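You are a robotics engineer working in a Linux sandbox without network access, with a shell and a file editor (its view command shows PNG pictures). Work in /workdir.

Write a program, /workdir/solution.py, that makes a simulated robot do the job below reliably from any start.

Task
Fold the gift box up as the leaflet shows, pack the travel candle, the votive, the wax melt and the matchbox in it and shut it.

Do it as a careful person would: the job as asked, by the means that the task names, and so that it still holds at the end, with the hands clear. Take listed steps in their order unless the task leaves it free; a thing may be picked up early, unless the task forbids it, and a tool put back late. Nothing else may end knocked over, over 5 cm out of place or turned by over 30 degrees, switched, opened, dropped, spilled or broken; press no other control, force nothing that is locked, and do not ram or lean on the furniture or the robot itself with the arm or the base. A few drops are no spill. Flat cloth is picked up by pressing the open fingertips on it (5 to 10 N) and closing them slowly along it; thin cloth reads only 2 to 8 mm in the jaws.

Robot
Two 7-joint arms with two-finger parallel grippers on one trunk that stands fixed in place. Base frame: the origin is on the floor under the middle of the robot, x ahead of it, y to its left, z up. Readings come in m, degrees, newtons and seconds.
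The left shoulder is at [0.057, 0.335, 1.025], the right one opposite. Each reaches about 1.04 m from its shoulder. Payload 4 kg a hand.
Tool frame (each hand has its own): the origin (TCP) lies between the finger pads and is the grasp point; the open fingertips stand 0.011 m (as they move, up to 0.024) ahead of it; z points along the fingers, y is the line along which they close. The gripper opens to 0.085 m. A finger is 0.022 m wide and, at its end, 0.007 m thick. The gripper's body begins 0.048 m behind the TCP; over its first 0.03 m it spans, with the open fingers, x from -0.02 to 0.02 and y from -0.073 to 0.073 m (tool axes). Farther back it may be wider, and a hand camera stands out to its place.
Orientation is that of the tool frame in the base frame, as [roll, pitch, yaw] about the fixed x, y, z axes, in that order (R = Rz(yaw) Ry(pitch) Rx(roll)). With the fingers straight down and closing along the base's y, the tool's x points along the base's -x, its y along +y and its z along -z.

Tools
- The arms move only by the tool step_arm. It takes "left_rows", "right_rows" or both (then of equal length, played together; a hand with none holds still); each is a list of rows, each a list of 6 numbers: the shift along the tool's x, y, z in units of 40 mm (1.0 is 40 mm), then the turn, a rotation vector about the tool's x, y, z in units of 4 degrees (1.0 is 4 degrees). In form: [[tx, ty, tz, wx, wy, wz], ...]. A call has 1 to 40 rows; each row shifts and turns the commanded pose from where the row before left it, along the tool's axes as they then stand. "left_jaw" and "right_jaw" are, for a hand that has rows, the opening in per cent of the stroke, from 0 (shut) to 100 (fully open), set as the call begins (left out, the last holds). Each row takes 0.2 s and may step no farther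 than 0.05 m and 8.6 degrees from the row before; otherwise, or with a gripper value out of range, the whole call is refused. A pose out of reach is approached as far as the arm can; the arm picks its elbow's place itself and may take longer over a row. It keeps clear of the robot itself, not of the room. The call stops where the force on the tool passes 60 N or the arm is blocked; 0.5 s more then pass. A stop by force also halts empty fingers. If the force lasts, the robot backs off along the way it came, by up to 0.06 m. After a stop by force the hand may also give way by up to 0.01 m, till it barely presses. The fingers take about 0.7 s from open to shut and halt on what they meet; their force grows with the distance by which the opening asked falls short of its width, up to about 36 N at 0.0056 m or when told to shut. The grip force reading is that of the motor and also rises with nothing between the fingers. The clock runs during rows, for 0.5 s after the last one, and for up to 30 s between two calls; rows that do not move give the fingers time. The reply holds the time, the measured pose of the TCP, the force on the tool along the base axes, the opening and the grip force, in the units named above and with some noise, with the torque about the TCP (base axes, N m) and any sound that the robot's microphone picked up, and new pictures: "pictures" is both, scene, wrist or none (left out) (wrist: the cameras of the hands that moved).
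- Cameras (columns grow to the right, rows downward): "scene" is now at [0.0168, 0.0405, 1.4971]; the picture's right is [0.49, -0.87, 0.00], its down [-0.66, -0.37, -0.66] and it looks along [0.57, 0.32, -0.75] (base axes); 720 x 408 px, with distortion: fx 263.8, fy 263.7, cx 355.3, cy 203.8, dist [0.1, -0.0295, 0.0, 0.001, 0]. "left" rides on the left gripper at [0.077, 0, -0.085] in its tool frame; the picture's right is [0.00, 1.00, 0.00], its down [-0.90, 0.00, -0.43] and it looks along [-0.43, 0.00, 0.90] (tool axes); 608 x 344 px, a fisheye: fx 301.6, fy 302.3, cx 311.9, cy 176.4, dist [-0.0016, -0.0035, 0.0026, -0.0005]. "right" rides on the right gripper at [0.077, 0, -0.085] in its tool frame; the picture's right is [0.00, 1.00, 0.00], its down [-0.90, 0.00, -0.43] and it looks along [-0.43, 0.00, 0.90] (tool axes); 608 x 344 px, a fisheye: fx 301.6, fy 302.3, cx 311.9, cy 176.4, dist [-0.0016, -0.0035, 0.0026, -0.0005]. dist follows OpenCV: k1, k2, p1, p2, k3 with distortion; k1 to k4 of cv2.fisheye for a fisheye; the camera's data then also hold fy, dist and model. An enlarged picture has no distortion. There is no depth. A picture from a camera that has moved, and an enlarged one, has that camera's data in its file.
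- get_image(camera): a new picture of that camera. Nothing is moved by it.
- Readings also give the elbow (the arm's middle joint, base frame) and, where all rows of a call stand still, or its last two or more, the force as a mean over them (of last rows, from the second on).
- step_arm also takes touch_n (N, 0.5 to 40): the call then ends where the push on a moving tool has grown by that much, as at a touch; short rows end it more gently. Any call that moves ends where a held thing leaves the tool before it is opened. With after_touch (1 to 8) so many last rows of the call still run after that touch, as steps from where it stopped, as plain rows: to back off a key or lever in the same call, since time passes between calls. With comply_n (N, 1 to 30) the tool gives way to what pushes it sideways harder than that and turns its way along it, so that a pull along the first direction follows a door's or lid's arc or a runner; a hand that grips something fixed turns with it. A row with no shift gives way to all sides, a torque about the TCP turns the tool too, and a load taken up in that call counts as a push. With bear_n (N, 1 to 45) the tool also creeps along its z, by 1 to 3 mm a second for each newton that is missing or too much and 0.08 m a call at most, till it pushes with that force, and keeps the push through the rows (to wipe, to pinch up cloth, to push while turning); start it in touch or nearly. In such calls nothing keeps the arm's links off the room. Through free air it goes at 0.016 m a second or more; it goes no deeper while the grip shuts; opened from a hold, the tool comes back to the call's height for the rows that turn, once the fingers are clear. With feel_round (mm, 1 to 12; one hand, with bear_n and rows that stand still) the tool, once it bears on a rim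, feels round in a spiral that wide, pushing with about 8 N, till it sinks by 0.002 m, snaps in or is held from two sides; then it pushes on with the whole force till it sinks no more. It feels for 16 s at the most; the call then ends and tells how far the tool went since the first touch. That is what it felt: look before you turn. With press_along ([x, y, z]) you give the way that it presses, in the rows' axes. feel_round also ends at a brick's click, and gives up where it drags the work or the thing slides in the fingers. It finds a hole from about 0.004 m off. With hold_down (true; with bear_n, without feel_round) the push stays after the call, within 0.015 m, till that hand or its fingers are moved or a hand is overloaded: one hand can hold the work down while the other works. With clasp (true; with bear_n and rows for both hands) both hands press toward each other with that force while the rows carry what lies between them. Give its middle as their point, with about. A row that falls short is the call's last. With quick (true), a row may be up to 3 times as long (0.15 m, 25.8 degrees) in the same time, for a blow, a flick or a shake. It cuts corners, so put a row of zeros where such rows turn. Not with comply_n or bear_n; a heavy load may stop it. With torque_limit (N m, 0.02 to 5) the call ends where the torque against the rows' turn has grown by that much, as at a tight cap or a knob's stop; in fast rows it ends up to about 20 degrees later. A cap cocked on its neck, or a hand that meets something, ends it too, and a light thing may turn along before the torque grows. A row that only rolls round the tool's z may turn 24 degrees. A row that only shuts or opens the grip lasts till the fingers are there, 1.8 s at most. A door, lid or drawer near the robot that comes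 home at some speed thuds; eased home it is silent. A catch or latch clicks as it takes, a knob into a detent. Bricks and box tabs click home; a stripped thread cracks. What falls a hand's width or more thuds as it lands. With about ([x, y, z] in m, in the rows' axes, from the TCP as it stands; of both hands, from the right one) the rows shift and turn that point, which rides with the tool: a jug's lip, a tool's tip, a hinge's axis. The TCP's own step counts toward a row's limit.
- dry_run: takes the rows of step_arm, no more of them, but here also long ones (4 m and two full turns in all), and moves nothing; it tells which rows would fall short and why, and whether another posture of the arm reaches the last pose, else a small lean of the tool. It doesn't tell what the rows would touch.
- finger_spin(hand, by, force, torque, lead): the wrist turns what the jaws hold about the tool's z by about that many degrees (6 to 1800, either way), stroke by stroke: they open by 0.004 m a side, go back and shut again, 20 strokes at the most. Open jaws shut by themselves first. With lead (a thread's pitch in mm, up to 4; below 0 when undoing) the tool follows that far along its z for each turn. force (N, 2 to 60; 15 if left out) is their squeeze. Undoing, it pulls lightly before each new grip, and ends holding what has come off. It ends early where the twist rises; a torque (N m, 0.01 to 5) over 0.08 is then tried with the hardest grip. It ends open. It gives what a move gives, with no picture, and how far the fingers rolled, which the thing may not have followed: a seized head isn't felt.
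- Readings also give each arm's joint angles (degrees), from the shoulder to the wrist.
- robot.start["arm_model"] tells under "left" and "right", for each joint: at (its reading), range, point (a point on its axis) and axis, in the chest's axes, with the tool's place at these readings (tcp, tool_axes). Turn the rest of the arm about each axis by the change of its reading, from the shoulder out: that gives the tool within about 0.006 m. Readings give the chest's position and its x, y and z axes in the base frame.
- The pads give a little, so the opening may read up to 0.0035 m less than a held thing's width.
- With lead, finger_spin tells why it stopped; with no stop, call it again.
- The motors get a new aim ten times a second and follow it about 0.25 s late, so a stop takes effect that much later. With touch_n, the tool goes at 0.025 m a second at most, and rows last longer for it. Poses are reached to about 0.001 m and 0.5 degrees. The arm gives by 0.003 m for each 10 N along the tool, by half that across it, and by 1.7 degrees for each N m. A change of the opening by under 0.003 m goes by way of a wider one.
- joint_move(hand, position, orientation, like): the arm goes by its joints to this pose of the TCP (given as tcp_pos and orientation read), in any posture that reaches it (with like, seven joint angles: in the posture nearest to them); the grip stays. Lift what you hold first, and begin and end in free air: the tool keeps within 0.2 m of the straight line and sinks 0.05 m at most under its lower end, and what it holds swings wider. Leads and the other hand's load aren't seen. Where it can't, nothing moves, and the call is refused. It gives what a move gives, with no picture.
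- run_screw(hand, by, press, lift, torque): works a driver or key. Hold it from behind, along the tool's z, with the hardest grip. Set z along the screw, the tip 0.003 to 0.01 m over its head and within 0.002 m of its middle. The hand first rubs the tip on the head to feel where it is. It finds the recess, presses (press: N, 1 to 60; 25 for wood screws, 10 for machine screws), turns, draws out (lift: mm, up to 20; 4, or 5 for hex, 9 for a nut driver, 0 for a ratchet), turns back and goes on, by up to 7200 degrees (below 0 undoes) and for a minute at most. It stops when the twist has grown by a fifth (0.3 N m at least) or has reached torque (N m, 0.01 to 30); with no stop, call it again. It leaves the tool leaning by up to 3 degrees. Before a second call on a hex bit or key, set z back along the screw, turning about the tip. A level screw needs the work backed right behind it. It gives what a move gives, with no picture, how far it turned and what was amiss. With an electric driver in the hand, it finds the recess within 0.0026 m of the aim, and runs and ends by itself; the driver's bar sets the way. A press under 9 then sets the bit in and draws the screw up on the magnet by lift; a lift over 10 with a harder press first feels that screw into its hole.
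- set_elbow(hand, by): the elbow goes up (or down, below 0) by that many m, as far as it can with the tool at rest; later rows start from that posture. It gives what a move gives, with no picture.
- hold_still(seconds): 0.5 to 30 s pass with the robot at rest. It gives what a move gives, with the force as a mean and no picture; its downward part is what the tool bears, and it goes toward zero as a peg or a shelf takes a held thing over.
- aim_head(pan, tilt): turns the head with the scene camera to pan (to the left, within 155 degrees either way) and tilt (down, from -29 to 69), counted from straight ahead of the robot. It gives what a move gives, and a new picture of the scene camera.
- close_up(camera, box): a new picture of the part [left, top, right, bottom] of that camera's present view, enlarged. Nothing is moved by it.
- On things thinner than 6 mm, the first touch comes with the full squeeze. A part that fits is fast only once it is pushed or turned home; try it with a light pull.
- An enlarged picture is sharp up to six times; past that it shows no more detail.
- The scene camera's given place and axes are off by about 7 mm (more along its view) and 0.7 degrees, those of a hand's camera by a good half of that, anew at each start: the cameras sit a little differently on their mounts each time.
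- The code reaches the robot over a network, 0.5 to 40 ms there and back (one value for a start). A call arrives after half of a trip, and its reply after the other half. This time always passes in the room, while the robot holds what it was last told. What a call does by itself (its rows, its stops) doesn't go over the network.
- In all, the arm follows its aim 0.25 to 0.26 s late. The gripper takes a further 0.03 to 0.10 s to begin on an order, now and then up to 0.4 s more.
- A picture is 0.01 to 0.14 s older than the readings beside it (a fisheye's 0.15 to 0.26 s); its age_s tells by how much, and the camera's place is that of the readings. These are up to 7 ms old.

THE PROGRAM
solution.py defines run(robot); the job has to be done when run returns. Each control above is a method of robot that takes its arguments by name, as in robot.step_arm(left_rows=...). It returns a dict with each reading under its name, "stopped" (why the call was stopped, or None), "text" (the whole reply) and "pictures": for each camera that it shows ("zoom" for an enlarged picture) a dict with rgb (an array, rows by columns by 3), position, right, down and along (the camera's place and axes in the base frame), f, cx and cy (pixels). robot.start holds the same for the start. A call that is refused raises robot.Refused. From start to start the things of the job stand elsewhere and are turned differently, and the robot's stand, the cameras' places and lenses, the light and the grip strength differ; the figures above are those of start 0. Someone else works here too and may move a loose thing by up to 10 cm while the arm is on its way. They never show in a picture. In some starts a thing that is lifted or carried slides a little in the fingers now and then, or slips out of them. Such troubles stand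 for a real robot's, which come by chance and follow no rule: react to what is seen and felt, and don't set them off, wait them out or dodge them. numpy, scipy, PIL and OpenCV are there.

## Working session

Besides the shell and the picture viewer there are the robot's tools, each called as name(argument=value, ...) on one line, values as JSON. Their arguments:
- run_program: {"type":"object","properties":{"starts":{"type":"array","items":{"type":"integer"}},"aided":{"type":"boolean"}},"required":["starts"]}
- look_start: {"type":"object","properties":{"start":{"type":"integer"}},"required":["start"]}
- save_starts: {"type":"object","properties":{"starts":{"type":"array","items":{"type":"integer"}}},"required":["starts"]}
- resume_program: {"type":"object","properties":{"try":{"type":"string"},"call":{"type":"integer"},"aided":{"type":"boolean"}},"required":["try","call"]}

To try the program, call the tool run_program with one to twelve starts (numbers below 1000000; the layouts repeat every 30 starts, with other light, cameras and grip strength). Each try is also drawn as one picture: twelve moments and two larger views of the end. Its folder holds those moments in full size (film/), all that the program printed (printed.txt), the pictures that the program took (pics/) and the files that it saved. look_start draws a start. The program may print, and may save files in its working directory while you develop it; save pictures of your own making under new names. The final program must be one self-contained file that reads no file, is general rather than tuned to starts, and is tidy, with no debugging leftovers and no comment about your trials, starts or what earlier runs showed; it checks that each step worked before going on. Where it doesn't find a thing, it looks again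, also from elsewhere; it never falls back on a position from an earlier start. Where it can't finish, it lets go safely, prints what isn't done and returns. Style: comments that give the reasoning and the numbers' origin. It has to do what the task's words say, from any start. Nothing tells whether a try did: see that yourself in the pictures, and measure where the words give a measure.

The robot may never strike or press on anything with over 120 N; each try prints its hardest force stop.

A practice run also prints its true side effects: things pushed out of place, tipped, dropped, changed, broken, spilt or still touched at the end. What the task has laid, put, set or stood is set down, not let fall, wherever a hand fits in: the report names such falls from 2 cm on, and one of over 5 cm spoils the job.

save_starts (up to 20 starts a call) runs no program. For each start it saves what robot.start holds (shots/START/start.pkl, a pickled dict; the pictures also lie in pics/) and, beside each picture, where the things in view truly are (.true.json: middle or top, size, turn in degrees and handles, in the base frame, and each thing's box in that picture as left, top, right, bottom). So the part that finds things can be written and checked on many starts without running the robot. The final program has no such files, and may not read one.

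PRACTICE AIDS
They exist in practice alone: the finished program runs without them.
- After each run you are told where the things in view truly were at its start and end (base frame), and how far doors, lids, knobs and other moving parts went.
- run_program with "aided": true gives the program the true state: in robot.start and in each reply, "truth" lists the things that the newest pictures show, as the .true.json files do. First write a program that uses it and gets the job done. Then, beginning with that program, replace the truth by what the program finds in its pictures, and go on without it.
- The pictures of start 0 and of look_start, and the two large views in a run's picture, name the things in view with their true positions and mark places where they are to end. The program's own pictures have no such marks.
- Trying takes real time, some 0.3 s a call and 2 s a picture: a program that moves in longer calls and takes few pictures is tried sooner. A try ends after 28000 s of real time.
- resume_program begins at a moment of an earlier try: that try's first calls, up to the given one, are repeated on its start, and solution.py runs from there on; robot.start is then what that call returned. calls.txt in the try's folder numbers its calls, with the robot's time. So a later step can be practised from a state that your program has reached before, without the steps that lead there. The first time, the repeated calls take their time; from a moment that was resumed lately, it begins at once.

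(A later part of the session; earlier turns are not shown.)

resume_program(try="062_start60", call=374, aided=true)

```text
start 60: the program ran to its end; ended at 651 s after 72 calls; force stops 0; side effects: none; picture: runs/064_start60/film.png
truly, at the start (base frame, m): gift box middle [0.604, 0.075, 0.741], turned -58.0 degrees; travel candle middle [0.481, 0.241, 0.753], turned 29.0 degrees; gift box inside top [0.606, 0.075, 0.743], turned -58.0 degrees; votive middle [0.729, -0.093, 0.754], turned 173.0 degrees; wax melt middle [0.65, 0.29, 0.749], turned 33.0 degrees; matchbox middle [0.821, 0.021, 0.748], turned 115.0 degrees; gift box right front ear middle [0.582, -0.044, 0.741], turned to 0.0 degrees (shut 90.0, open 0.0); gift box inner wall middle [0.5, 0.009, 0.741], turned to 0.0 degrees (shut 90.0, open 0.0); gift box wall top middle [0.517, 0.02, 0.741], turned to 0.0 degrees (shut 90.0, open 0.0); gift box front wall middle [0.535, 0.031, 0.741], turned to -0.0 degrees (shut 90.0, open 0.0); gift box left back ear middle [0.626, 0.193, 0.741], turned to 0.0 degrees (shut 90.0, open 0.0); gift box right side middle [0.651, -0.001, 0.741], turned to 0.0 degrees (shut 90.0, open 0.0); gift box left side middle [0.557, 0.15, 0.741], turned to 0.0 degrees (shut 90.0, open 0.0); leaflet middle [0.802, 0.427, 0.873], turned -47.0 degrees; gift box left lid wing middle [0.698, 0.227, 0.741], turned to 0.0 degrees (shut 90.0, open 0.0); gift box left front ear middle [0.488, 0.106, 0.741], turned to 0.0 degrees (shut 90.0, open 0.0)
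truly, at the end (base frame, m): gift box middle [0.438, 0.252, 0.741], turned -147.0 degrees; travel candle middle [0.561, 0.365, 0.753], turned 29.0 degrees; gift box inside top [0.439, 0.25, 0.743], turned -147.0 degrees; votive middle [0.729, -0.093, 0.754], turned 173.0 degrees; wax melt middle [0.65, 0.29, 0.749], turned 33.0 degrees; matchbox middle [0.821, 0.021, 0.748], turned 115.0 degrees; gift box lid flap middle [0.483, 0.183, 0.887], turned to 93.2 degrees (shut 90.0, open 0.0); gift box lid middle [0.488, 0.176, 0.828], turned to 34.6 degrees (shut 90.0, open 0.0); gift box left lid wing middle [0.537, 0.222, 0.831], turned to 92.4 degrees (shut 90.0, open 0.0); gift box left side middle [0.498, 0.291, 0.759], turned to 89.1 degrees (shut 90.0, open 0.0); gift box right lid wing middle [0.425, 0.15, 0.831], turned to 92.8 degrees (shut 90.0, open 0.0); gift box wall top middle [0.405, 0.303, 0.776], turned to 91.5 degrees (shut 90.0, open 0.0); gift box left back ear middle [0.514, 0.23, 0.759], turned to 93.5 degrees (shut 90.0, open 0.0); gift box inner wall middle [0.407, 0.3, 0.759], turned to 87.4 degrees (shut 90.0, open 0.0); gift box left front ear middle [0.447, 0.33, 0.759], turned to 89.4 degrees (shut 90.0, open 0.0); gift box front wall middle [0.403, 0.306, 0.759], turned to 89.1 degrees (shut 90.0, open 0.0)
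truly, parts that move: gift box right front ear turns from 90 (shut) to 0 (open) degrees: 0 at the start, 0 to 89.4 on the way, 89.4 at the end; gift box inner wall turns from 90 (shut) to 0 (open) degrees: 0 at the start, 0 to 87.4 on the way, 87.4 at the end; gift box wall top turns from 90 (shut) to 0 (open) degrees: 0 at the start, 0 to 91.5 on the way, 91.5 at the end; gift box front wall turns from 90 (shut) to 0 (open) degrees: -0 at the start, -0 to 89.1 on the way, 89.1 at the end; gift box left back ear turns from 90 (shut) to 0 (open) degrees: 0 at the start, 0 to 96.2 on the way, 93.5 at the end; gift box right side turns from 90 (shut) to 0 (open) degrees: 0 at the start, 0 to 89.1 on the way, 89.1 at the end; gift box left side turns from 90 (shut) to 0 (open) degrees: 0 at the start, 0 to 89.2 on the way, 89.1 at the end; gift box left lid wing turns from 90 (shut) to 0 (open) degrees: 0 at the start, 0 to 92.5 on the way, 92.4 at the end
```

```bash
cd /workdir && ./L 60 0 v | cut -d' ' -f3- | sed 's/LS=.*RBE=[0-9/]*$//' | cut -c1-170
```

```text
/workdir/runs/064_start60
set_elbow right
look3 preview 0.81 at [485 186 213] err [-0.9 1.1] -0.5 front=90 top=87/92 inner=92/87 back=9 lid=15 flap=92 
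look1 0.96 at [486 189 212] err [1.6 2.6] -0.2 front=90 top=87/92 inner=92/87 back=8/11 lid=14 flap=90 
hold 0.9s worker right cam (-90, -180 margin 16 holder [-17.3 -13.6 7.2] [8.4 27 62.9] [1.3 -1 22.3]
look3 0.83 at [483 186 213] err [-1.6 -0.1] -0.7 front=91 top=87/92 inner=92/87 back=43/91 lid=24 flap=93 
set_elbow left
set_elbow right
look3 preview 0.94 at [485 186 213] err [0.5 -1.2] -0.8 front=87 top=87/92 inner=92/87 back=43/91 lid=24 flap=93 
look1 0.84 at [483 187 213] err [-1.7 1.5] -1.5 front=87 top=87/92 inner=92/87 back=46/91 lid=23 flap=89/92 
hold 0.7s worker right cam 180 margin 16 holder [-23.7 -65 37.4] [-1 21.9 122.7] [-0.7 0.1 17.4]
work:1419 L[-22.4 -64.8 37.3]F[0 -0 21] R[-1 156.4 44.3]F[-0 -0 1] w0,0 base=-2 back=43 lid=25 flap=92 LW=92 RW=93 LBE=94? RBE=96? LS=89 box [-0.4 -0.6] -0.8
work:1419 L[-22.5 -65.1 37.3]F[0 -1 21] R[-0.8 97.6 45.1]F[1 -1 -0] w0,0 base=-2 back=51 lid=30 flap=92? LW=92 RW=93 LBE=94 RBE=91 LS=89? box [-0.4 -0.6] -0.8
work:1419 L[-22.5 -65.1 37.1]F[-0 -3 21] R[-0.3 89 49.8]F[-0 0 -1] w0,0 base=-3 back=55 lid=31 flap=92? LW=92 RW=93 LBE=94 RBE=91 LS=89? box [-0.4 -0.6] -0.8
work:1419 L[-22.5 -65.2 37.1]F[0 -2 20] R[0.4 78 53.6]F[1 2 0] w0,0 base=-3 back=66 lid=31 flap=92? LW=92 RW=93 LBE=94 RBE=91 LS=89? box [-0.4 -0.6] -0.8
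work:1419 L[-22.5 -64.8 37.1]F[-1 -1 19] R[-0 66.1 53.1]F[-1 1 0] w0,0 base=-2 back=80 lid=33 flap=92? LW=92 RW=93 LBE=94 RBE=91 LS=89? box [-0.4 -0.6] -0.8
work:1419 L[-22.6 -64.5 37.2]F[0 -0 21] R[0.8 59.7 51.4]F[-0 -0 0] w0,0 base=-2 back=87 lid=36 flap=92? LW=92 RW=93 LBE=94 RBE=91 LS=89? box [-0.4 -0.6] -0.8
work:1419 L[-22.6 -64.4 37.1]F[0 1 20] R[0.7 56.6 47.9]F[-0 1 1] w0,0 base=-1 back=91 lid=39 flap=92 LW=92? RW=93 LBE=94 RBE=91 LS=89? box [-0.4 -0.6] -0.8
work:1419 L[-22.6 -64.3 37.1]F[0 0 20] R[-0.2 55.7 46.5]F[-0 2 0] w0,0 base=0 back=91 lid=46 flap=92 LW=92? RW=93 LBE=94 RBE=91 LS=89? box [-0.4 -0.6] -0.8
work:1419 L[-22.6 -64.5 37.1]F[1 1 19] R[0.2 54.6 46.1]F[1 2 1] w0,0 base=0 back=91 lid=51 flap=92 LW=92? RW=93 LBE=94 RBE=92 LS=89? box [-0.4 -0.6] -0.8
work:1419 L[-22.6 -64.3 37.1]F[0 -1 20] R[0.1 53.5 44.1]F[0 2 4] w0,0 base=0 back=91 lid=58 flap=92 LW=92 RW=93 LBE=94 RBE=92 LS=89? box [-0.4 -0.6] -0.8
work:1419 L[-22.6 -64.4 37.1]F[1 0 20] R[0.2 53.5 44.1]F[-0 2 3] w0,0 base=0 back=91 lid=60 flap=92 LW=92 RW=93 LBE=94 RBE=92 LS=89? box [-0.4 -0.6] -0.8
work:1419 L[-22.6 -64.4 37.1]F[-0 0 20] R[0 52.2 42.9]F[1 3 4] w0,0 base=0 back=91 lid=67 flap=92 LW=92 RW=93 LBE=94 RBE=93 LS=89? box [-0.4 -0.6] -0.8
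release:1051 L[-19.7 -64.6 59.9]F[-0 -1 0] R[-0.4 53.9 43.7]F[1 2 5] w0,0 base=0 back=91 lid=63 flap=93 LW=92 RW=93 LBE=94 RBE=93 LS=89? box [-0.6 -2.9] -0.8
release:1051 L[-19.4 -64.7 71]F[-1 0 -0] R[-0.4 53.7 43.5]F[0 2 4] w0,0 base=0 back=91 lid=64 flap=93 LW=92 RW=93 LBE=94 RBE=93 LS=89? box [-0.6 -2.9] -0.8
work:1421 L[-20.3 -60.6 70.5]F[-1 -1 0] R[0.5 53.3 42.6]F[0 1 3] w0,0 base=0 back=91 lid=69 flap=93 LW=92 RW=93 LBE=94 RBE=93 LS=89? box [-0.6 -6.5] 0.2
press:776 L[-20.3 -60.6 70.7]F[0 -0 0] R[0.3 52.6 40]F[-1 0 15] w0,0 base=0 back=91 lid=76 flap=93 LW=92 RW=93 LBE=94 RBE=93 LS=89? box [-0.6 -6.5] 0.2
work:1423 L[-24.7 13.7 70.6]F[0 1 0] R[2 128.4 83.8]F[-0 0 2] w0,0 base=0 back=53 lid=37 flap=93 LW=92 RW=93 LBE=94 RBE=93? LS=89 box [3.9 -80.7] 0.2
work:1423 L[-24.7 13.7 70.6]F[0 -1 0] R[1.7 128.9 100.3]F[-0 -0 -0] w0,0 base=0 back=51 lid=35 flap=93 LW=92 RW=93 LBE=94 RBE=93? LS=89 box [3.9 -80.7] 0.2
after L[-24.7 13.7 70.6]F[0 -1 0] R[1.7 128.9 100.3]F[-0 -0 -0] w0,0 base=0 back=51 lid=35 flap=93 LW=92 RW=93 box [3.9 -80.7] 0.2
look3 0.38 at [463 209 213] err [-2.2 -49.9] -0.2 front=87/89 top=87/92 inner=92/87 back=83/51 lid=21/35 flap=94 
```

```bash
cd /workdir; wc -l src/*.py; cat src/60_*.py
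```

```text
   147 src/10_geometry.py
    96 src/20_arms.py
   106 src/30_card.py
   317 src/40_vision.py
   321 src/50_motion.py
   434 src/60_folds.py
   164 src/70_sight.py
   379 src/80_handling.py
   133 src/90_job.py
  2097 total
# ---------------------------------------------------------------------------------------------
# The folds as ways of the fingertips
# ---------------------------------------------------------------------------------------------
# A crease springs back by about half of its deepest bend, so a panel that is to stand upright is
# first laid right over. Shut fingers are 22 mm wide on their flat sides, and 14 mm thick at the
# bevelled end. The flat side lifts a cut edge by friction; the bevel would press it down.

HALF_WIDTH, HALF_THICK = 11.0, 7.0
HOVER = 70.0  # the fingertips' height between steps, well over the 38 mm walls


def profile(points, camera, x=0.0, tilt=0.0):
    """Stances from (y, z) points in one upright plane; the hand leans toward +y."""
    return stances([(x, y, z) for y, z in points], camera, tilt, 90)


def pressing_stances(spots, tilts, leans=range(0, 360, 20), cameras=range(0, 360, 30)):
    """Stances in which the lowest corner or edge of the shut fingertips is on one of the spots."""
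    poses = np.array([stance(*choice) for choice in itertools.product(spots, cameras, tilts, leans)])
    axes = tool_pose(poses, 0)[1]
    poses[:, :3] += (axes[:, :, :2] * (np.tanh(6 * axes[:, 2:, :2]) * (HALF_WIDTH, HALF_THICK))).sum(2)
    return poses


def clear_of_card(poses, states):
    """Those stances whose hand stays off the card's raised panels in all of these states."""
    points = np.vstack([Card(dict(state, x=0, y=0, z=0, yaw=0)).points() for state in states])
    tcp, axes = tool_pose(poses, 0)
    model = hand_spheres(0)
    centres = tcp[:, None] + model[:, :3] @ axes.transpose(0, 2, 1)
    gaps = cKDTree(points[points[:, 2] > 8]).query(centres)[0] - model[:, 3]
    return poses[(gaps.min(1) > 4) & ((centres[:, :, 2] - model[:, 3])[:, FINGER_SPHERES:].min(1) > 20)]


SIDES_UP = {f"{side} side": 90 for side in SIDE_NAME.values()}
EARS_IN = {name: 90 for name in PANELS if name.endswith("ear")}
TRAY = {**SIDES_UP, **EARS_IN, "front": 90, "top": 87, "inner": 92}
LID_READY = {**TRAY, "flap": 92, "left wing": 92, "right wing": 92}
LID_PANELS = ("back", "lid", "flap", "left wing", "right wing")


class Worker:
    """The hand that folds. Its ways are given in the fold's frame, which gives way together with the holding hand."""

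    def __init__(self, scene, hand, frame, camera):
        self.scene, self.arms, self.hand, self.camera = scene, scene.arms, hand, camera
        self.holder = other(hand)
        self.origin, self.anchor = frame, self.arms.tip(self.holder)

    def frame(self):
        if self.anchor is None:
            return self.origin
        return self.origin + np.r_[(self.arms.tip(self.holder) - self.anchor)[:2], 0, 0]

    def go(self, way, opening=None, **options):
        return self.arms.go(self.hand, stances_placed(self.frame(), way), opening, **options)

    def release(self):
        """Take the holding hand off the card."""
        if self.anchor is not None:
            self.origin, self.anchor = self.frame(), None
        self.arms.lift(self.holder, self.origin[2] + HOVER - self.arms.tip(self.holder)[2])

    def relax(self):
        self.arms.resync(self.hand)

    def lift_edge(self, hinge, length, push, top, camera):
        """Press against a flat panel's cut edge and take it along its arc, up to that angle.

        hinge is a frame whose y points out along the panel. The finger slides in on the table, as
        the edge is only 3 mm high. Where it stops tells the edge's place better than a picture does.
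        """
        arms, hand = self.arms, self.hand
        inward = toward(self.frame()[3] + hinge[3] - 90)
        self.go(stances(placed(hinge, [(0, length + HALF_WIDTH + 5, z) for z in (50, 6)]), camera), wait=1)
        arms.touch(hand, -UP * 12)
        arms.bear(hand, -UP, 2, inward * 5, step=1, wait=1)
        arms.bear(hand, inward, push, wait=6)
        error = length + HALF_WIDTH + 0.5 - local(hinge, local(self.frame(), arms.tip(hand)))[1]
        if abs(error) > 12:
            raise Blocked("the fingers missed the card's edge")
        self.origin = self.origin + np.r_[inward * error, 0]
        start = arms.stance(hand)
        arms.go(hand, [moved(start, inward * (length * (1 - np.cos(a)) + 1) + UP * length * np.sin(a))
                       for a in np.radians(np.arange(5, top + 1, 5))])


class Fold:
    """A step for two hands, in the box's frame.

    ways are the worker's whole ways, by the azimuth of its camera. holds are the stances from which
    the other hand can hold the card down. presses are that hand's second stances, if it needs any.
    result holds the angles that the step should leave, mishaps those that failures may leave, and
    least those that count as done.
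    """

    opening = 0.0
    force = 28.0  # the holder's push; with the table's friction it outweighs the worker's 18 N
    presses = None
    mishaps = [{}]

    def frame(self, card):
        return card.frame()

    def held(self, card):
        """The card as it lies once it is held down."""
        return card

    def low_points(self, height=10):
        """Where the working hand comes down below that height."""
        tcp, axes = tool_pose(sampled(next(iter(self.ways.values()))), 0)
        model = hand_spheres(0)
        centres = tcp[:, None] + model[:, :3] @ axes.transpose(0, 2, 1)
        return centres[centres[..., 2] - model[:, 3] < height]

    def done(self, card):
        return all(card[name] >= angle for name, angle in self.least.items())

    def plan(self, planner, frame, caution=0.0):
        """The margin, the worker, its camera's azimuth and the holder's stance that suit best.

        caution asks for more room between the arms.
        """
        best = (HOPELESS, None, None, None)
        sweeps = [(*planner.sweep(hand, stances_placed(frame, way), self.opening), hand, camera)
                  for hand in HANDS for camera, way in self.ways.items()]
        for margin, busy, hand, camera in sorted(sweeps, key=lambda sweep: -sweep[0]):
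            if margin > best[0]:
                busy = busy + (0, 0, 0, caution)
                beside, hold = planner.best_stance(other(hand), stances_placed(frame, self.holds), busy)
                margin = min(margin, beside + caution / 2)
            if margin > best[0] and self.presses is not None:
                margin = min(margin, planner.best_stance(other(hand), stances_placed(frame, self.presses), busy[-1])[0])
            if margin > best[0]:
                best = (margin, hand, camera, hold)
        return best


class Crease(Fold):
    """Lift a panel by its edge, get under it and lay it right over."""

    def __init__(self, name, length, push, press, spots, state):
        self.name, self.length, self.push, self.press = name, length, push, press
        self.task = f"fold up the {name}"
        self.result, self.least = {name: 92}, {name: 60}
        _, hinge, axis, outline = PANELS[name]
        middle = hinge + axis * ((outline.mean(0) - hinge) @ axis)
        self.hinge = vec(*middle[:2], 0, azimuth(np.cross(UP, axis)) - 90)
        # Places of the finger's inner corner. Let go, the lifted panel stays some 25 degrees up. The
        # corner then runs round the hinge on the panel's outer face, 6.5 mm from its edge.
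        radius = length - 6.5
        self.back_off = [(length + 4, 18), (length + 0.7 * push + 4, 6)]
        self.under = [(length + 2, 3), (length - 4, 5), (0.55 * length, 0.42 * length), (0.2 * length, 0.58 * length)]
        self.over = [self.on_face(angle, radius) for angle in (100, 115, 130, 145, 160, 170)]
        self.over.append(self.on_face(163, length + 3.5))  # the flat tip on the free edge has the longest lever
        self.away = [self.on_face(angle, radius + more) for angle, more in ((150, 4), (120, 12), (100, 22))]
        self.hover = (length + 5, HOVER)
        points = [self.hover, (length + 20, 0), self.over[2], self.over[-1]]
        self.ways = {self.hinge[3] + side: self.stances(points, self.hinge[3] + side) for side in (90, -90)}
        states = [{**state, name: angle} for angle in (90, 130, 170)]
        self.holds = clear_of_card(pressing_stances(spots, (20, 28, 36)), states)

    def frame(self, card):
        return card.lid_frame() if self.name in LID_PANELS else card.frame()

    def held(self, card):
        """Pressing the lid to the table tips the tray up."""
        return card.changed({"base": -card["back"] - card["lid"]}) if self.name in LID_PANELS else card

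    @staticmethod
    def on_face(angle, radius):
        return (radius * toward(angle) + THICK / 2 * toward(angle - 90))[:2] + (0, THICK / 2)

    def stances(self, corners, camera):
        """From places of the finger's inner corner, as distances out from the hinge and up."""
        return stances(placed(self.hinge, [(0, out + HALF_WIDTH, z) for out, z in corners]), camera)

    def work(self, worker):
        camera = worker.camera
        if worker.scene.card[self.name] < 20:
            worker.lift_edge(self.hinge, self.length, self.push, 50, camera)
            worker.go(self.stances(self.back_off, camera), step=10)
            worker.relax()
        else:
            worker.go(self.stances(self.back_off, camera), step=20)
        worker.go(self.stances(self.under + self.over, camera), step=6)
        worker.arms.press(worker.hand, self.press, wait=4)
        worker.go(self.stances(self.away + [self.hover], camera), step=14)


def side_crease(sx):
    """The ears meet the flat card when their wall is laid over. That stops it early and bends them outward."""
    name = SIDE_NAME[sx]
    fold = Crease(f"{name} side", SIDE_EDGE - SIDE_HINGE, 14, 40, [(-30 * sx, y, THICK) for y in (-25, 0, 25)], SIDES_UP)
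    fold.result = {f"{name} side": 81, f"{name} front ear": -25, f"{name} back ear": -25}
    return fold


def wing_crease(sx):
    return Crease(f"{SIDE_NAME[sx]} wing", WING_EDGE - WING_HINGE, 18, 20, [(-25 * sx, y, THICK) for y in (140, 170)], LID_READY)


def flap_crease():
    return Crease("flap", FLAP_EDGE - FLAP_HINGE, 18, 20, [(x, 140, THICK) for x in (-25, 0, 25)], TRAY)


class Ears(Fold):
    """Sweep the two ears of a standing side wall round, and pinch them flat against its inside.

    Only the full bend leaves an ear square. One that overhangs the back wall's crease jams that wall.
    """

    opening = 44.0

    def __init__(self, sx):
        self.sx = sx
        self.task = f"turn in the {SIDE_NAME[sx]} ears"
        self.names = {sy: f"{SIDE_NAME[sx]} {end} ear" for sy, end in ((-1, "front"), (1, "back"))}
        self.result, self.least = dict.fromkeys(self.names.values(), 88), dict.fromkeys(self.names.values(), 72)
        outline = [(115, 0, HOVER), (115, 58, 8), (74, 97, 7), (52, 84, 9), (74, 0, 9)]
        points = [(sx * x, sy * y, z) for sy in (-1, 1) for x, y, z in outline]
        self.ways = {camera: stances(points, camera) for camera in (-90, 90)}
        holds = pressing_stances([(-32 * sx, 0, THICK)], (20, 28, 36))
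        self.holds = clear_of_card(holds, [{**SIDES_UP, **EARS_IN}])

    def work(self, worker):
        def go(points, opening=None, **options):
            worker.go(stances(np.multiply(points, (self.sx, sy, 1)), worker.camera), opening, **options)

        # An arc round the ear's hinge, high enough to clear the flat card. It ends in line with the wall.
        angles, radii = vec(-68, -48, -30, -14, 0), vec(39, 36, 33, 31, 29)
        arc = vec(74, EAR_HINGE, 7) + radii[:, None] * toward(90 + angles)
        for sy, name in self.names.items():
            if worker.scene.card[name] < self.least[name]:
                go([(115, 56, 52), (115, 58, 8)], 0, step=25)
                go(arc, step=14)
                # The open fingers pass to either side of the wall, and the inner one takes the ear along.
                go([(74, 89, 9)], self.opening, wait=2)
                go([(74, 40, 9)], step=8)
                go([(69.5, 38, 9)], 4, step=2, wait=2)
                go([(74, 40, 9)], self.opening, step=2)
                go([(74, 80, 9), (74, 80, 52)], step=14)
        go([(90, 40, HOVER)], 0)


class Front(Fold):
    """Raise the front wall, roll the inner wall over it, pinch the two together and press the tabs home."""

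    task = "fold the front wall over and lock it"
    result, least = {"front": 89, "top": 87, "inner": 92, **dict.fromkeys([*SIDES_UP, "left front ear", "right front ear"], 89)}, {"front": 75}
    mishaps = [{"front": 52, "top": 35, "inner": 68}, {"front": 52, "top": 56, "inner": 36}, {"front": 45, "top": 36, "inner": 8}, {}]
    opening = 8.0
    # Places of the finger's inner corner. The inner wall is lifted first and then pushed on, which
    # raises the front wall too and ends with the inner wall hanging into the box.
    back_off = [(-133, 32), (-148, 20), (-148, 5)]
    roll = [(-132, 5), (-125, 15), (-114, 31), (-100, 44), (-88, 51), (-73, 56), (-58, 57), (-45, 54),
            (-40, 48), (-38, 42), (-38, 37)]
    # A wall that has sprung back is already curled, and lower.
    roll_again = [(-125, 25), (-110, 8), (-100, 20), (-88, 28), (-74, 36), (-60, 45), (-45, 45), (-38, 41), (-38, 37)]

    def __init__(self):
        points = [(-155, HOVER), (-160, 5), (-100, 50), (-49, 37)]
        # The hand rolls with its flat side and then turns a quarter, to close across the wall.
        self.ways = {(camera, spun): np.vstack([profile(points, camera), profile([(-47, 37), (-55, 4)], spun), self.aside(spun)])
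                     for camera in (-90, 90) for spun in (camera + 90, camera - 90)}
        spots = [(x, y, THICK) for x, y in ((-18, 36), (0, 38), (18, 36))]
        self.holds = clear_of_card(pressing_stances(spots, (20, 28, 36)), [TRAY])
        # The presser lays its 22 mm edge across the wall's ridge; a corner would slide off it.
        self.presses = np.vstack([pressing_stances([(54 * sx, -57, WALL_HEIGHT)], (30, 36, 42), [lean], (lean - 90, lean + 90))
                                  for sx in (-1, 1) for lean in 90 - 90 * sx + vec(-30, -15, 0, 15, 30)])

    @staticmethod
    def aside(camera, z=10):
        """The pinch's last stance. It lies off the middle, toward the camera, to leave room for the presser."""
        return profile([(-EAR_HINGE, z)], camera, 28 * toward(camera)[0])

    def work(self, worker):
        arms, hand, card = worker.arms, worker.hand, worker.scene.card
        camera, spun = worker.camera
        bend = card["front"] + card["top"] + card["inner"]
        if bend < 20:
            worker.lift_edge(vec(0, -102, 0, 180), 36.5, 10, 70, camera)
            worker.go(profile(np.subtract(self.back_off, (HALF_WIDTH, 0)), camera), step=12)
            worker.relax()
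        elif bend < 120:
            worker.go(profile(np.subtract(self.back_off[1:], (HALF_WIDTH, 0)), camera), step=20)
        worker.go(profile(np.subtract(self.roll if bend < 120 else self.roll_again, (HALF_WIDTH, 0)), camera), step=8)
        worker.go(profile([(-47, 37)], spun))
        # The tabs scrape over the floor. They jam there if the wall is pushed on its face, which also
        # pushes it down; so the inner finger goes to the floor between them and pushes the cut edge.
        worker.go(profile([(-53, 37), (-53, 15), (-52, 5)], spun), 30, step=4)
        arms.press(hand, 10, wait=3)
        worker.go(profile([(-55, 3)], spun), 22, step=3, wait=1)
        worker.go(profile([(-EAR_HINGE, 4)], spun), self.opening, step=2, wait=4)
        if arms.width(hand) < 13:
            worker.go(np.vstack([profile([(-EAR_HINGE, 10)], spun), self.aside(spun)]), 13, step=6)
            arms.grip(hand, self.opening)
            self.press_home(worker)
        arms.grip(hand, 30, wait=2)
        worker.go(self.aside(spun, HOVER), step=20)

    def press_home(self, worker):
        """The other hand presses on the wall's top until the tabs click into their slots."""
        arms, presser = worker.arms, worker.holder
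        worker.release()
        planner = worker.scene.planner(worker.scene.card.changed(self.result))
        pose = worker.scene.planner().best_stance(presser, stances_placed(worker.frame(), self.presses), arms.spheres(worker.hand))[1]
        planner.travel({presser: moved(pose, UP * 22)}, stay=[worker.hand])
        arms.touch(presser, -UP * 26)
        for force in (18, 32, 44):
            arms.press(presser, force, wait=6)
        arms.lift(presser, 40)


# A hand that leans back this far gets its fingertip behind the lid, with its knuckle just clear of it.
# It turns a knuckle to the lid: on its flat sides the lid's end would catch under the camera or the plug.
LID_TILT = 36.0
LID_MISHAPS = [{"back": back, "lid": lid} for back in range(0, 91, 15) for lid in range(0, 100, 8)]


def leaning_at(y, z, tilt=LID_TILT):
    """A stance that leans back from the box, by the place of the fingertips' front edge."""
    tip = vec(y, z) + HALF_THICK * toward(-tilt)[:2]
    return stance((0, tip[0], max(tip[1], 1.5 + HALF_THICK * np.sin(np.radians(tilt)))), 0, tilt, 90)


def behind_lid(back, lid, distance, tilt=LID_TILT):
    """The leaning stance whose front edge is on the lid's outer face, that far from its hinge."""
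    return leaning_at(*lid_point(back, lid, distance) + THICK / 2 * toward(back + lid - 90)[:2], tilt)


def behind_wall(*angles):
    """Leaning stances on the back wall's outer face, 7 mm from its top."""
    return [behind_lid(angle, 0, -7) for angle in angles]


def facing(camera, poses):
    return np.c_[np.array(poses)[:, :5], np.full(len(poses), camera)]


class Back(Fold):
    """Stand the lid up, carry the back wall up by friction on the lid's foot, and then push the wall itself.

    The lid's crease is the weaker by a third, so a push far up the lid bends only that.
    """

    result, least, mishaps = {"back": 44, "lid": 36}, {"back": 30, "lid": 0}, LID_MISHAPS
    wall = [leaning_at(125, 20), leaning_at(112, 0)] + behind_wall(22, 40, 55, 70, 84)
    away = behind_wall(70, 50) + [leaning_at(125, 20), leaning_at(170, 40), leaning_at(190, 110)]

    def __init__(self, task, length, state):
        self.task, self.length = task, length
        self.end, back = LID_HINGE + length, state.get("back", 2)
        # The fingertip stays near the lid's end until the lid is steeper than the hand, and then goes down it.
        self.rise = [leaning_at(self.end + 14, z) for z in (50, 0)] + [leaning_at(self.end - 22, 0)]
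        self.rise += [behind_lid(back + 2, lid - back, length - short) for lid, short in ((17, 26), (32, 26), (47, 24), (62, 22), (77, 25))]
        self.rise += [behind_lid(back, lid - back, distance) for lid, distance in ((91, 80), (92, 22), (88, 12))]
        self.carry = [behind_lid(*place) for place in ((back, 86 - back, 10), (17, 80, 11), (30, 76, 12), (45, 70, 12), (56, 66, 12))]
        self.rise.append(moved(self.carry[0], EY * 2))
        self.ways = {(camera, spun): np.vstack([profile([(self.end + 16, HOVER), (self.end + 16, 5)], camera),
                                                facing(spun, [*self.rise[1::2], self.wall[-1], self.away[-1]])])
                     for camera in (-90, 90) for spun in (camera + 90, camera - 90)}
        # At the very end the lid may lean on the holding hand; its crease gives at about 1 N.
        states = [{**state, "back": back, "lid": lid} for back, lid in ((2, 90), (30, 80), (50, 68), (70, 42))]
        spots = [(x, y, THICK) for x in (-25, 0, 25) for y in (-20, -6, 8)]
        self.holds = clear_of_card(pressing_stances(spots, (20, 28, 36)), states)

    def work(self, worker):
        arms, hand, card = worker.arms, worker.hand, worker.scene.card
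        camera, spun = worker.camera
        inward = toward(worker.frame()[3] - 90)
        if lid_point(card["back"], card["lid"], self.length)[1] < 22:
            worker.lift_edge(vec(0, 85, 0, 0), self.end - 85, 6, 45, camera)
            worker.go(profile([(self.end - 25, 100), (self.end + 5, 65), (self.end + 25, 45)], camera), step=15)
            worker.relax()
        worker.go(facing(spun, self.rise), step=14)
        arms.bear(hand, inward, 8, wait=5)
        felt = local(worker.frame(), arms.stance(hand)[:3]) - self.carry[0][:3]
        worker.go(facing(spun, [moved(pose, felt) for pose in self.carry[1:] + self.carry[2:3]]), step=4)
        worker.go(facing(spun, self.wall[:1]), step=8)
        worker.relax()
        worker.go(facing(spun, self.wall[1:]), step=6)
        arms.bear(hand, inward, 12, wait=4)
        worker.go(facing(spun, self.away), step=14)


class LayBack(Fold):
    """Lay the lid back on the table, where its flap and wings can be creased."""

    task = "lay the lid back"
    result, least, mishaps = {"back": 10, "lid": 13}, {"back": 0, "lid": 0}, LID_MISHAPS
    arc = [(50, 200), (50, 148)] + [(BACK_HINGE, 4) + (radius * toward(angle))[:2] - (HALF_WIDTH, 0) for angle, radius in
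                                    ((75, 142), (60, 142), (45, 142), (30, 142), (15, 140), (3, 138))]

    def __init__(self):
        self.ways = {camera: profile(self.arc[::2] + [(190, 3), (120, 3)], camera) for camera in (-90, 0, 180)}
        spots = [(x, y, THICK) for x in (-25, 0, 25) for y in (-12, 8)]
        self.holds = clear_of_card(pressing_stances(spots, (20, 28, 36)), [{**TRAY, **Back.result}])

    def done(self, card):
        return card["back"] + card["lid"] < 36

    def work(self, worker):
        worker.go(profile(self.arc + [(180, 30), (120, 34)], worker.camera), step=15)
        worker.go(profile([(120, 5)], worker.camera), step=6)
        worker.arms.press(worker.hand, 15, wait=3)
        worker.go(profile([(130, HOVER + 10)], worker.camera), step=20)


class Shut(Fold):
    """Push the back wall up and the lid over, while the other hand stands on the front wall as a shoehorn for the flap."""

    task = "shut the lid"
    result, least, mishaps = {"back": 89, "lid": 90}, {"back": 75, "lid": 78}, LID_MISHAPS
    force = 20.0
    # A push 22 mm up the lid raises the back wall first. The finger must not slide up, or it lifts the box's back.
    entry = [leaning_at(190, HOVER), leaning_at(150, 48)] + [behind_lid(*place, 22) for place in ((45, 42), (58, 36), (72, 32), (84, 32))]
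    # Once the lid is as steep as the fingertips' end, they lie flat on it and turn with it.
    over = [behind_lid(86, 44, 22), behind_lid(86, 58, 22)]
    over += [behind_lid(back, lid, 23, 180 - back - lid) for back, lid in ((86, 64), (86, 70), (86, 76), (86, 81), (87, 85))]

    def __init__(self):
        self.ways = {camera: facing(camera, [*self.entry[::2], *self.over[::2]]) for camera in (0, 180)}
        self.holds = np.array([stance((x, -64, WALL_HEIGHT), -90, tilt, lean)
                               for x in (-25, 0, 25) for tilt, lean in ((18, -90), (22, -120), (22, -60))])

    def work(self, worker):
        arms, camera = worker.arms, worker.camera
        for pose in self.entry[1:] + self.over:
            worker.go(facing(camera, [pose]), step=3)
        worker.release()
        worker.go(facing(camera, [behind_lid(90, 89, 25, 1)]), step=2)
        arms.press(worker.hand, 20, wait=6)
        arms.lift(worker.hand, 60)
```

```bash
cd /workdir; cat src/30_*.py; cat x2.py
```

```text
# ---------------------------------------------------------------------------------------------
# The card
# ---------------------------------------------------------------------------------------------

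# The flat blank in its own frame: the origin under the middle of the base, y toward the lid,
# z up. Measured in hand-camera pictures laid flat onto the table's plane.
THICK = 3.0
SIDE_HINGE, SIDE_EDGE, EAR_HINGE = 71.5, 106.2, 60.7
FRONT_HINGE, TOP_HINGE, INNER_HINGE, INNER_EDGE = -64.0, -99.2, -105.9, -138.2
BACK_HINGE, LID_HINGE, FLAP_HINGE, FLAP_EDGE = 64.2, 99.1, 217.3, 243.8
WING_HINGE, WING_EDGE = 67.0, 93.5
WALL_HEIGHT = 38.0
SIDE_NAME = {-1: "left", 1: "right"}


def symmetric(*right_half):
    return list(right_half) + [(-x, y) for x, y in right_half[::-1]]


def card_panels():
    """Each panel's parent, a point on its hinge, the way it extends from there, and its outline."""
    panels = {
        "base": (None, (0, 0), (0, 1), symmetric((SIDE_HINGE, FRONT_HINGE), (SIDE_HINGE, BACK_HINGE))),
        "front": ("base", (0, FRONT_HINGE), (0, -1), symmetric((SIDE_HINGE, FRONT_HINGE), (SIDE_HINGE, TOP_HINGE))),
        "top": ("front", (0, TOP_HINGE), (0, -1), symmetric((68, TOP_HINGE), (68, INNER_HINGE))),
        "inner": ("top", (0, INNER_HINGE), (0, -1),
                  symmetric((68, INNER_HINGE), (65.2, INNER_EDGE), (57.5, INNER_EDGE), (53.5, -141.2),
                            (25, -141.2), (20.5, INNER_EDGE))),
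        "back": ("base", (0, BACK_HINGE), (0, 1), symmetric((SIDE_HINGE, BACK_HINGE), (SIDE_HINGE, LID_HINGE))),
        "lid": ("back", (0, LID_HINGE), (0, 1), symmetric((WING_HINGE, LID_HINGE), (WING_HINGE, FLAP_HINGE))),
        "flap": ("lid", (0, FLAP_HINGE), (0, 1), symmetric((62, FLAP_HINGE), (50.5, FLAP_EDGE))),
    }
    wall = [(SIDE_HINGE, -EAR_HINGE), (SIDE_EDGE, -EAR_HINGE), (SIDE_EDGE, EAR_HINGE), (SIDE_HINGE, EAR_HINGE)]
    ear = [(74.5, EAR_HINGE), (104.1, EAR_HINGE), (104.1, 84), (94.3, 103.8), (74.5, 103.8)]
    wing = [(WING_HINGE, 105), (76, 109.3), (86, 120.5), (WING_EDGE, 135), (WING_EDGE, 200.3), (WING_HINGE, 210.7)]
    for sx, name in SIDE_NAME.items():
        panels[f"{name} side"] = ("base", (sx * SIDE_HINGE, 0), (sx, 0), np.multiply(wall, (sx, 1)))
        panels[f"{name} wing"] = ("lid", (sx * WING_HINGE, 0), (sx, 0), np.multiply(wing, (sx, 1)))
        for sy, end in ((-1, "front"), (1, "back")):
            panels[f"{name} {end} ear"] = (f"{name} side", (0, sy * EAR_HINGE), (0, sy), np.multiply(ear, (sx, sy)))
    return {name: (parent, vec(*hinge, THICK / 2), np.cross(vec(*out, 0), UP),
                   np.c_[outline, np.zeros(len(outline))])
            for name, (parent, hinge, out, outline) in panels.items()}


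PANELS = card_panels()


def panel_cover(outline, spacing=9):
    """Points that cover a panel, for clearances."""
    low, high = outline.min(0), outline.max(0)
    contour = outline[:, :2].astype(np.float32)
    grid = [(x, y, 0) for x in np.arange(low[0], high[0], spacing) for y in np.arange(low[1], high[1], spacing)
            if cv2.pointPolygonTest(contour, (x, y), False) > 0]
    return np.vstack([along_outline(outline, spacing), outline] + grid) + UP * THICK / 2


PANEL_COVER = {name: panel_cover(panel[3]) for name, panel in PANELS.items()}


class Card:
    """The box as it lies: x, y, the table's height z, yaw, and each hinge's angle by its panel's name.

    The angle of "base" is the body's tilt, which is below 0 when its front is off the table.
    """

    def __init__(self, values):
        self.values = {**dict.fromkeys(PANELS, 0.0), **values}

    def __getitem__(self, name):
        return self.values[name]

    def changed(self, values):
        return Card({**self.values, **values})

    def frame(self):
        return vec(self["x"], self["y"], self["z"], self["yaw"])

    def maps(self):
        """For each panel, the rotation and shift that take its flat points to the base frame."""
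        turns = turn(np.array([panel[2] * self[name] for name, panel in PANELS.items()]))
        maps = {None: (turn_about(UP, self["yaw"]), self.frame()[:3])}
        for (name, (parent, hinge, _, _)), fold in zip(PANELS.items(), turns):
            axes, shift = maps[parent]
            maps[name] = (axes @ fold, shift + axes @ (hinge - fold @ hinge))
        del maps[None]
        lowest = min((PANELS[name][3] @ maps[name][0][2] + maps[name][1][2]).min() for name in ("base", "lid"))
        return {name: (axes, shift + UP * (self["z"] - lowest)) for name, (axes, shift) in maps.items()}

    def lid_frame(self):
        """The level frame in which the lid has its flat coordinates, were it pressed to the table."""
        axes, shift = self.maps()["lid"]
        hinge = axes @ (EY * LID_HINGE) + shift - toward(self["yaw"] + 90) * LID_HINGE
        return vec(hinge[0], hinge[1], self["z"], self["yaw"])

    def points(self, names=PANELS):
        maps = self.maps()
        return np.vstack([PANEL_COVER[name] @ maps[name][0].T + maps[name][1] for name in names])


def lid_point(back, lid, distance):
    """(y, z) in the box's frame of a point in the lid's plane, that far from the lid's hinge."""
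    wall = (LID_HINGE - BACK_HINGE) * toward(back) + distance * toward(back + lid)
    return vec(BACK_HINGE + wall[0], THICK / 2 + wall[1])


def EXPERIMENT(job):
    job.fold_next()
    traced(job,Shut,['base','back','lid','flap','left wing','right wing','left back ear','right back ear','left side'])
    fold=job.folds[0]; w=job.take_hold(fold,0); fold.work(w)
    t=tracer(job,['base','back','lid','flap','left wing','right wing'])
    ROBOT.hold_still(seconds=3); t('after')
    job.scene.look([*HANDS,'scene'],fold)
```

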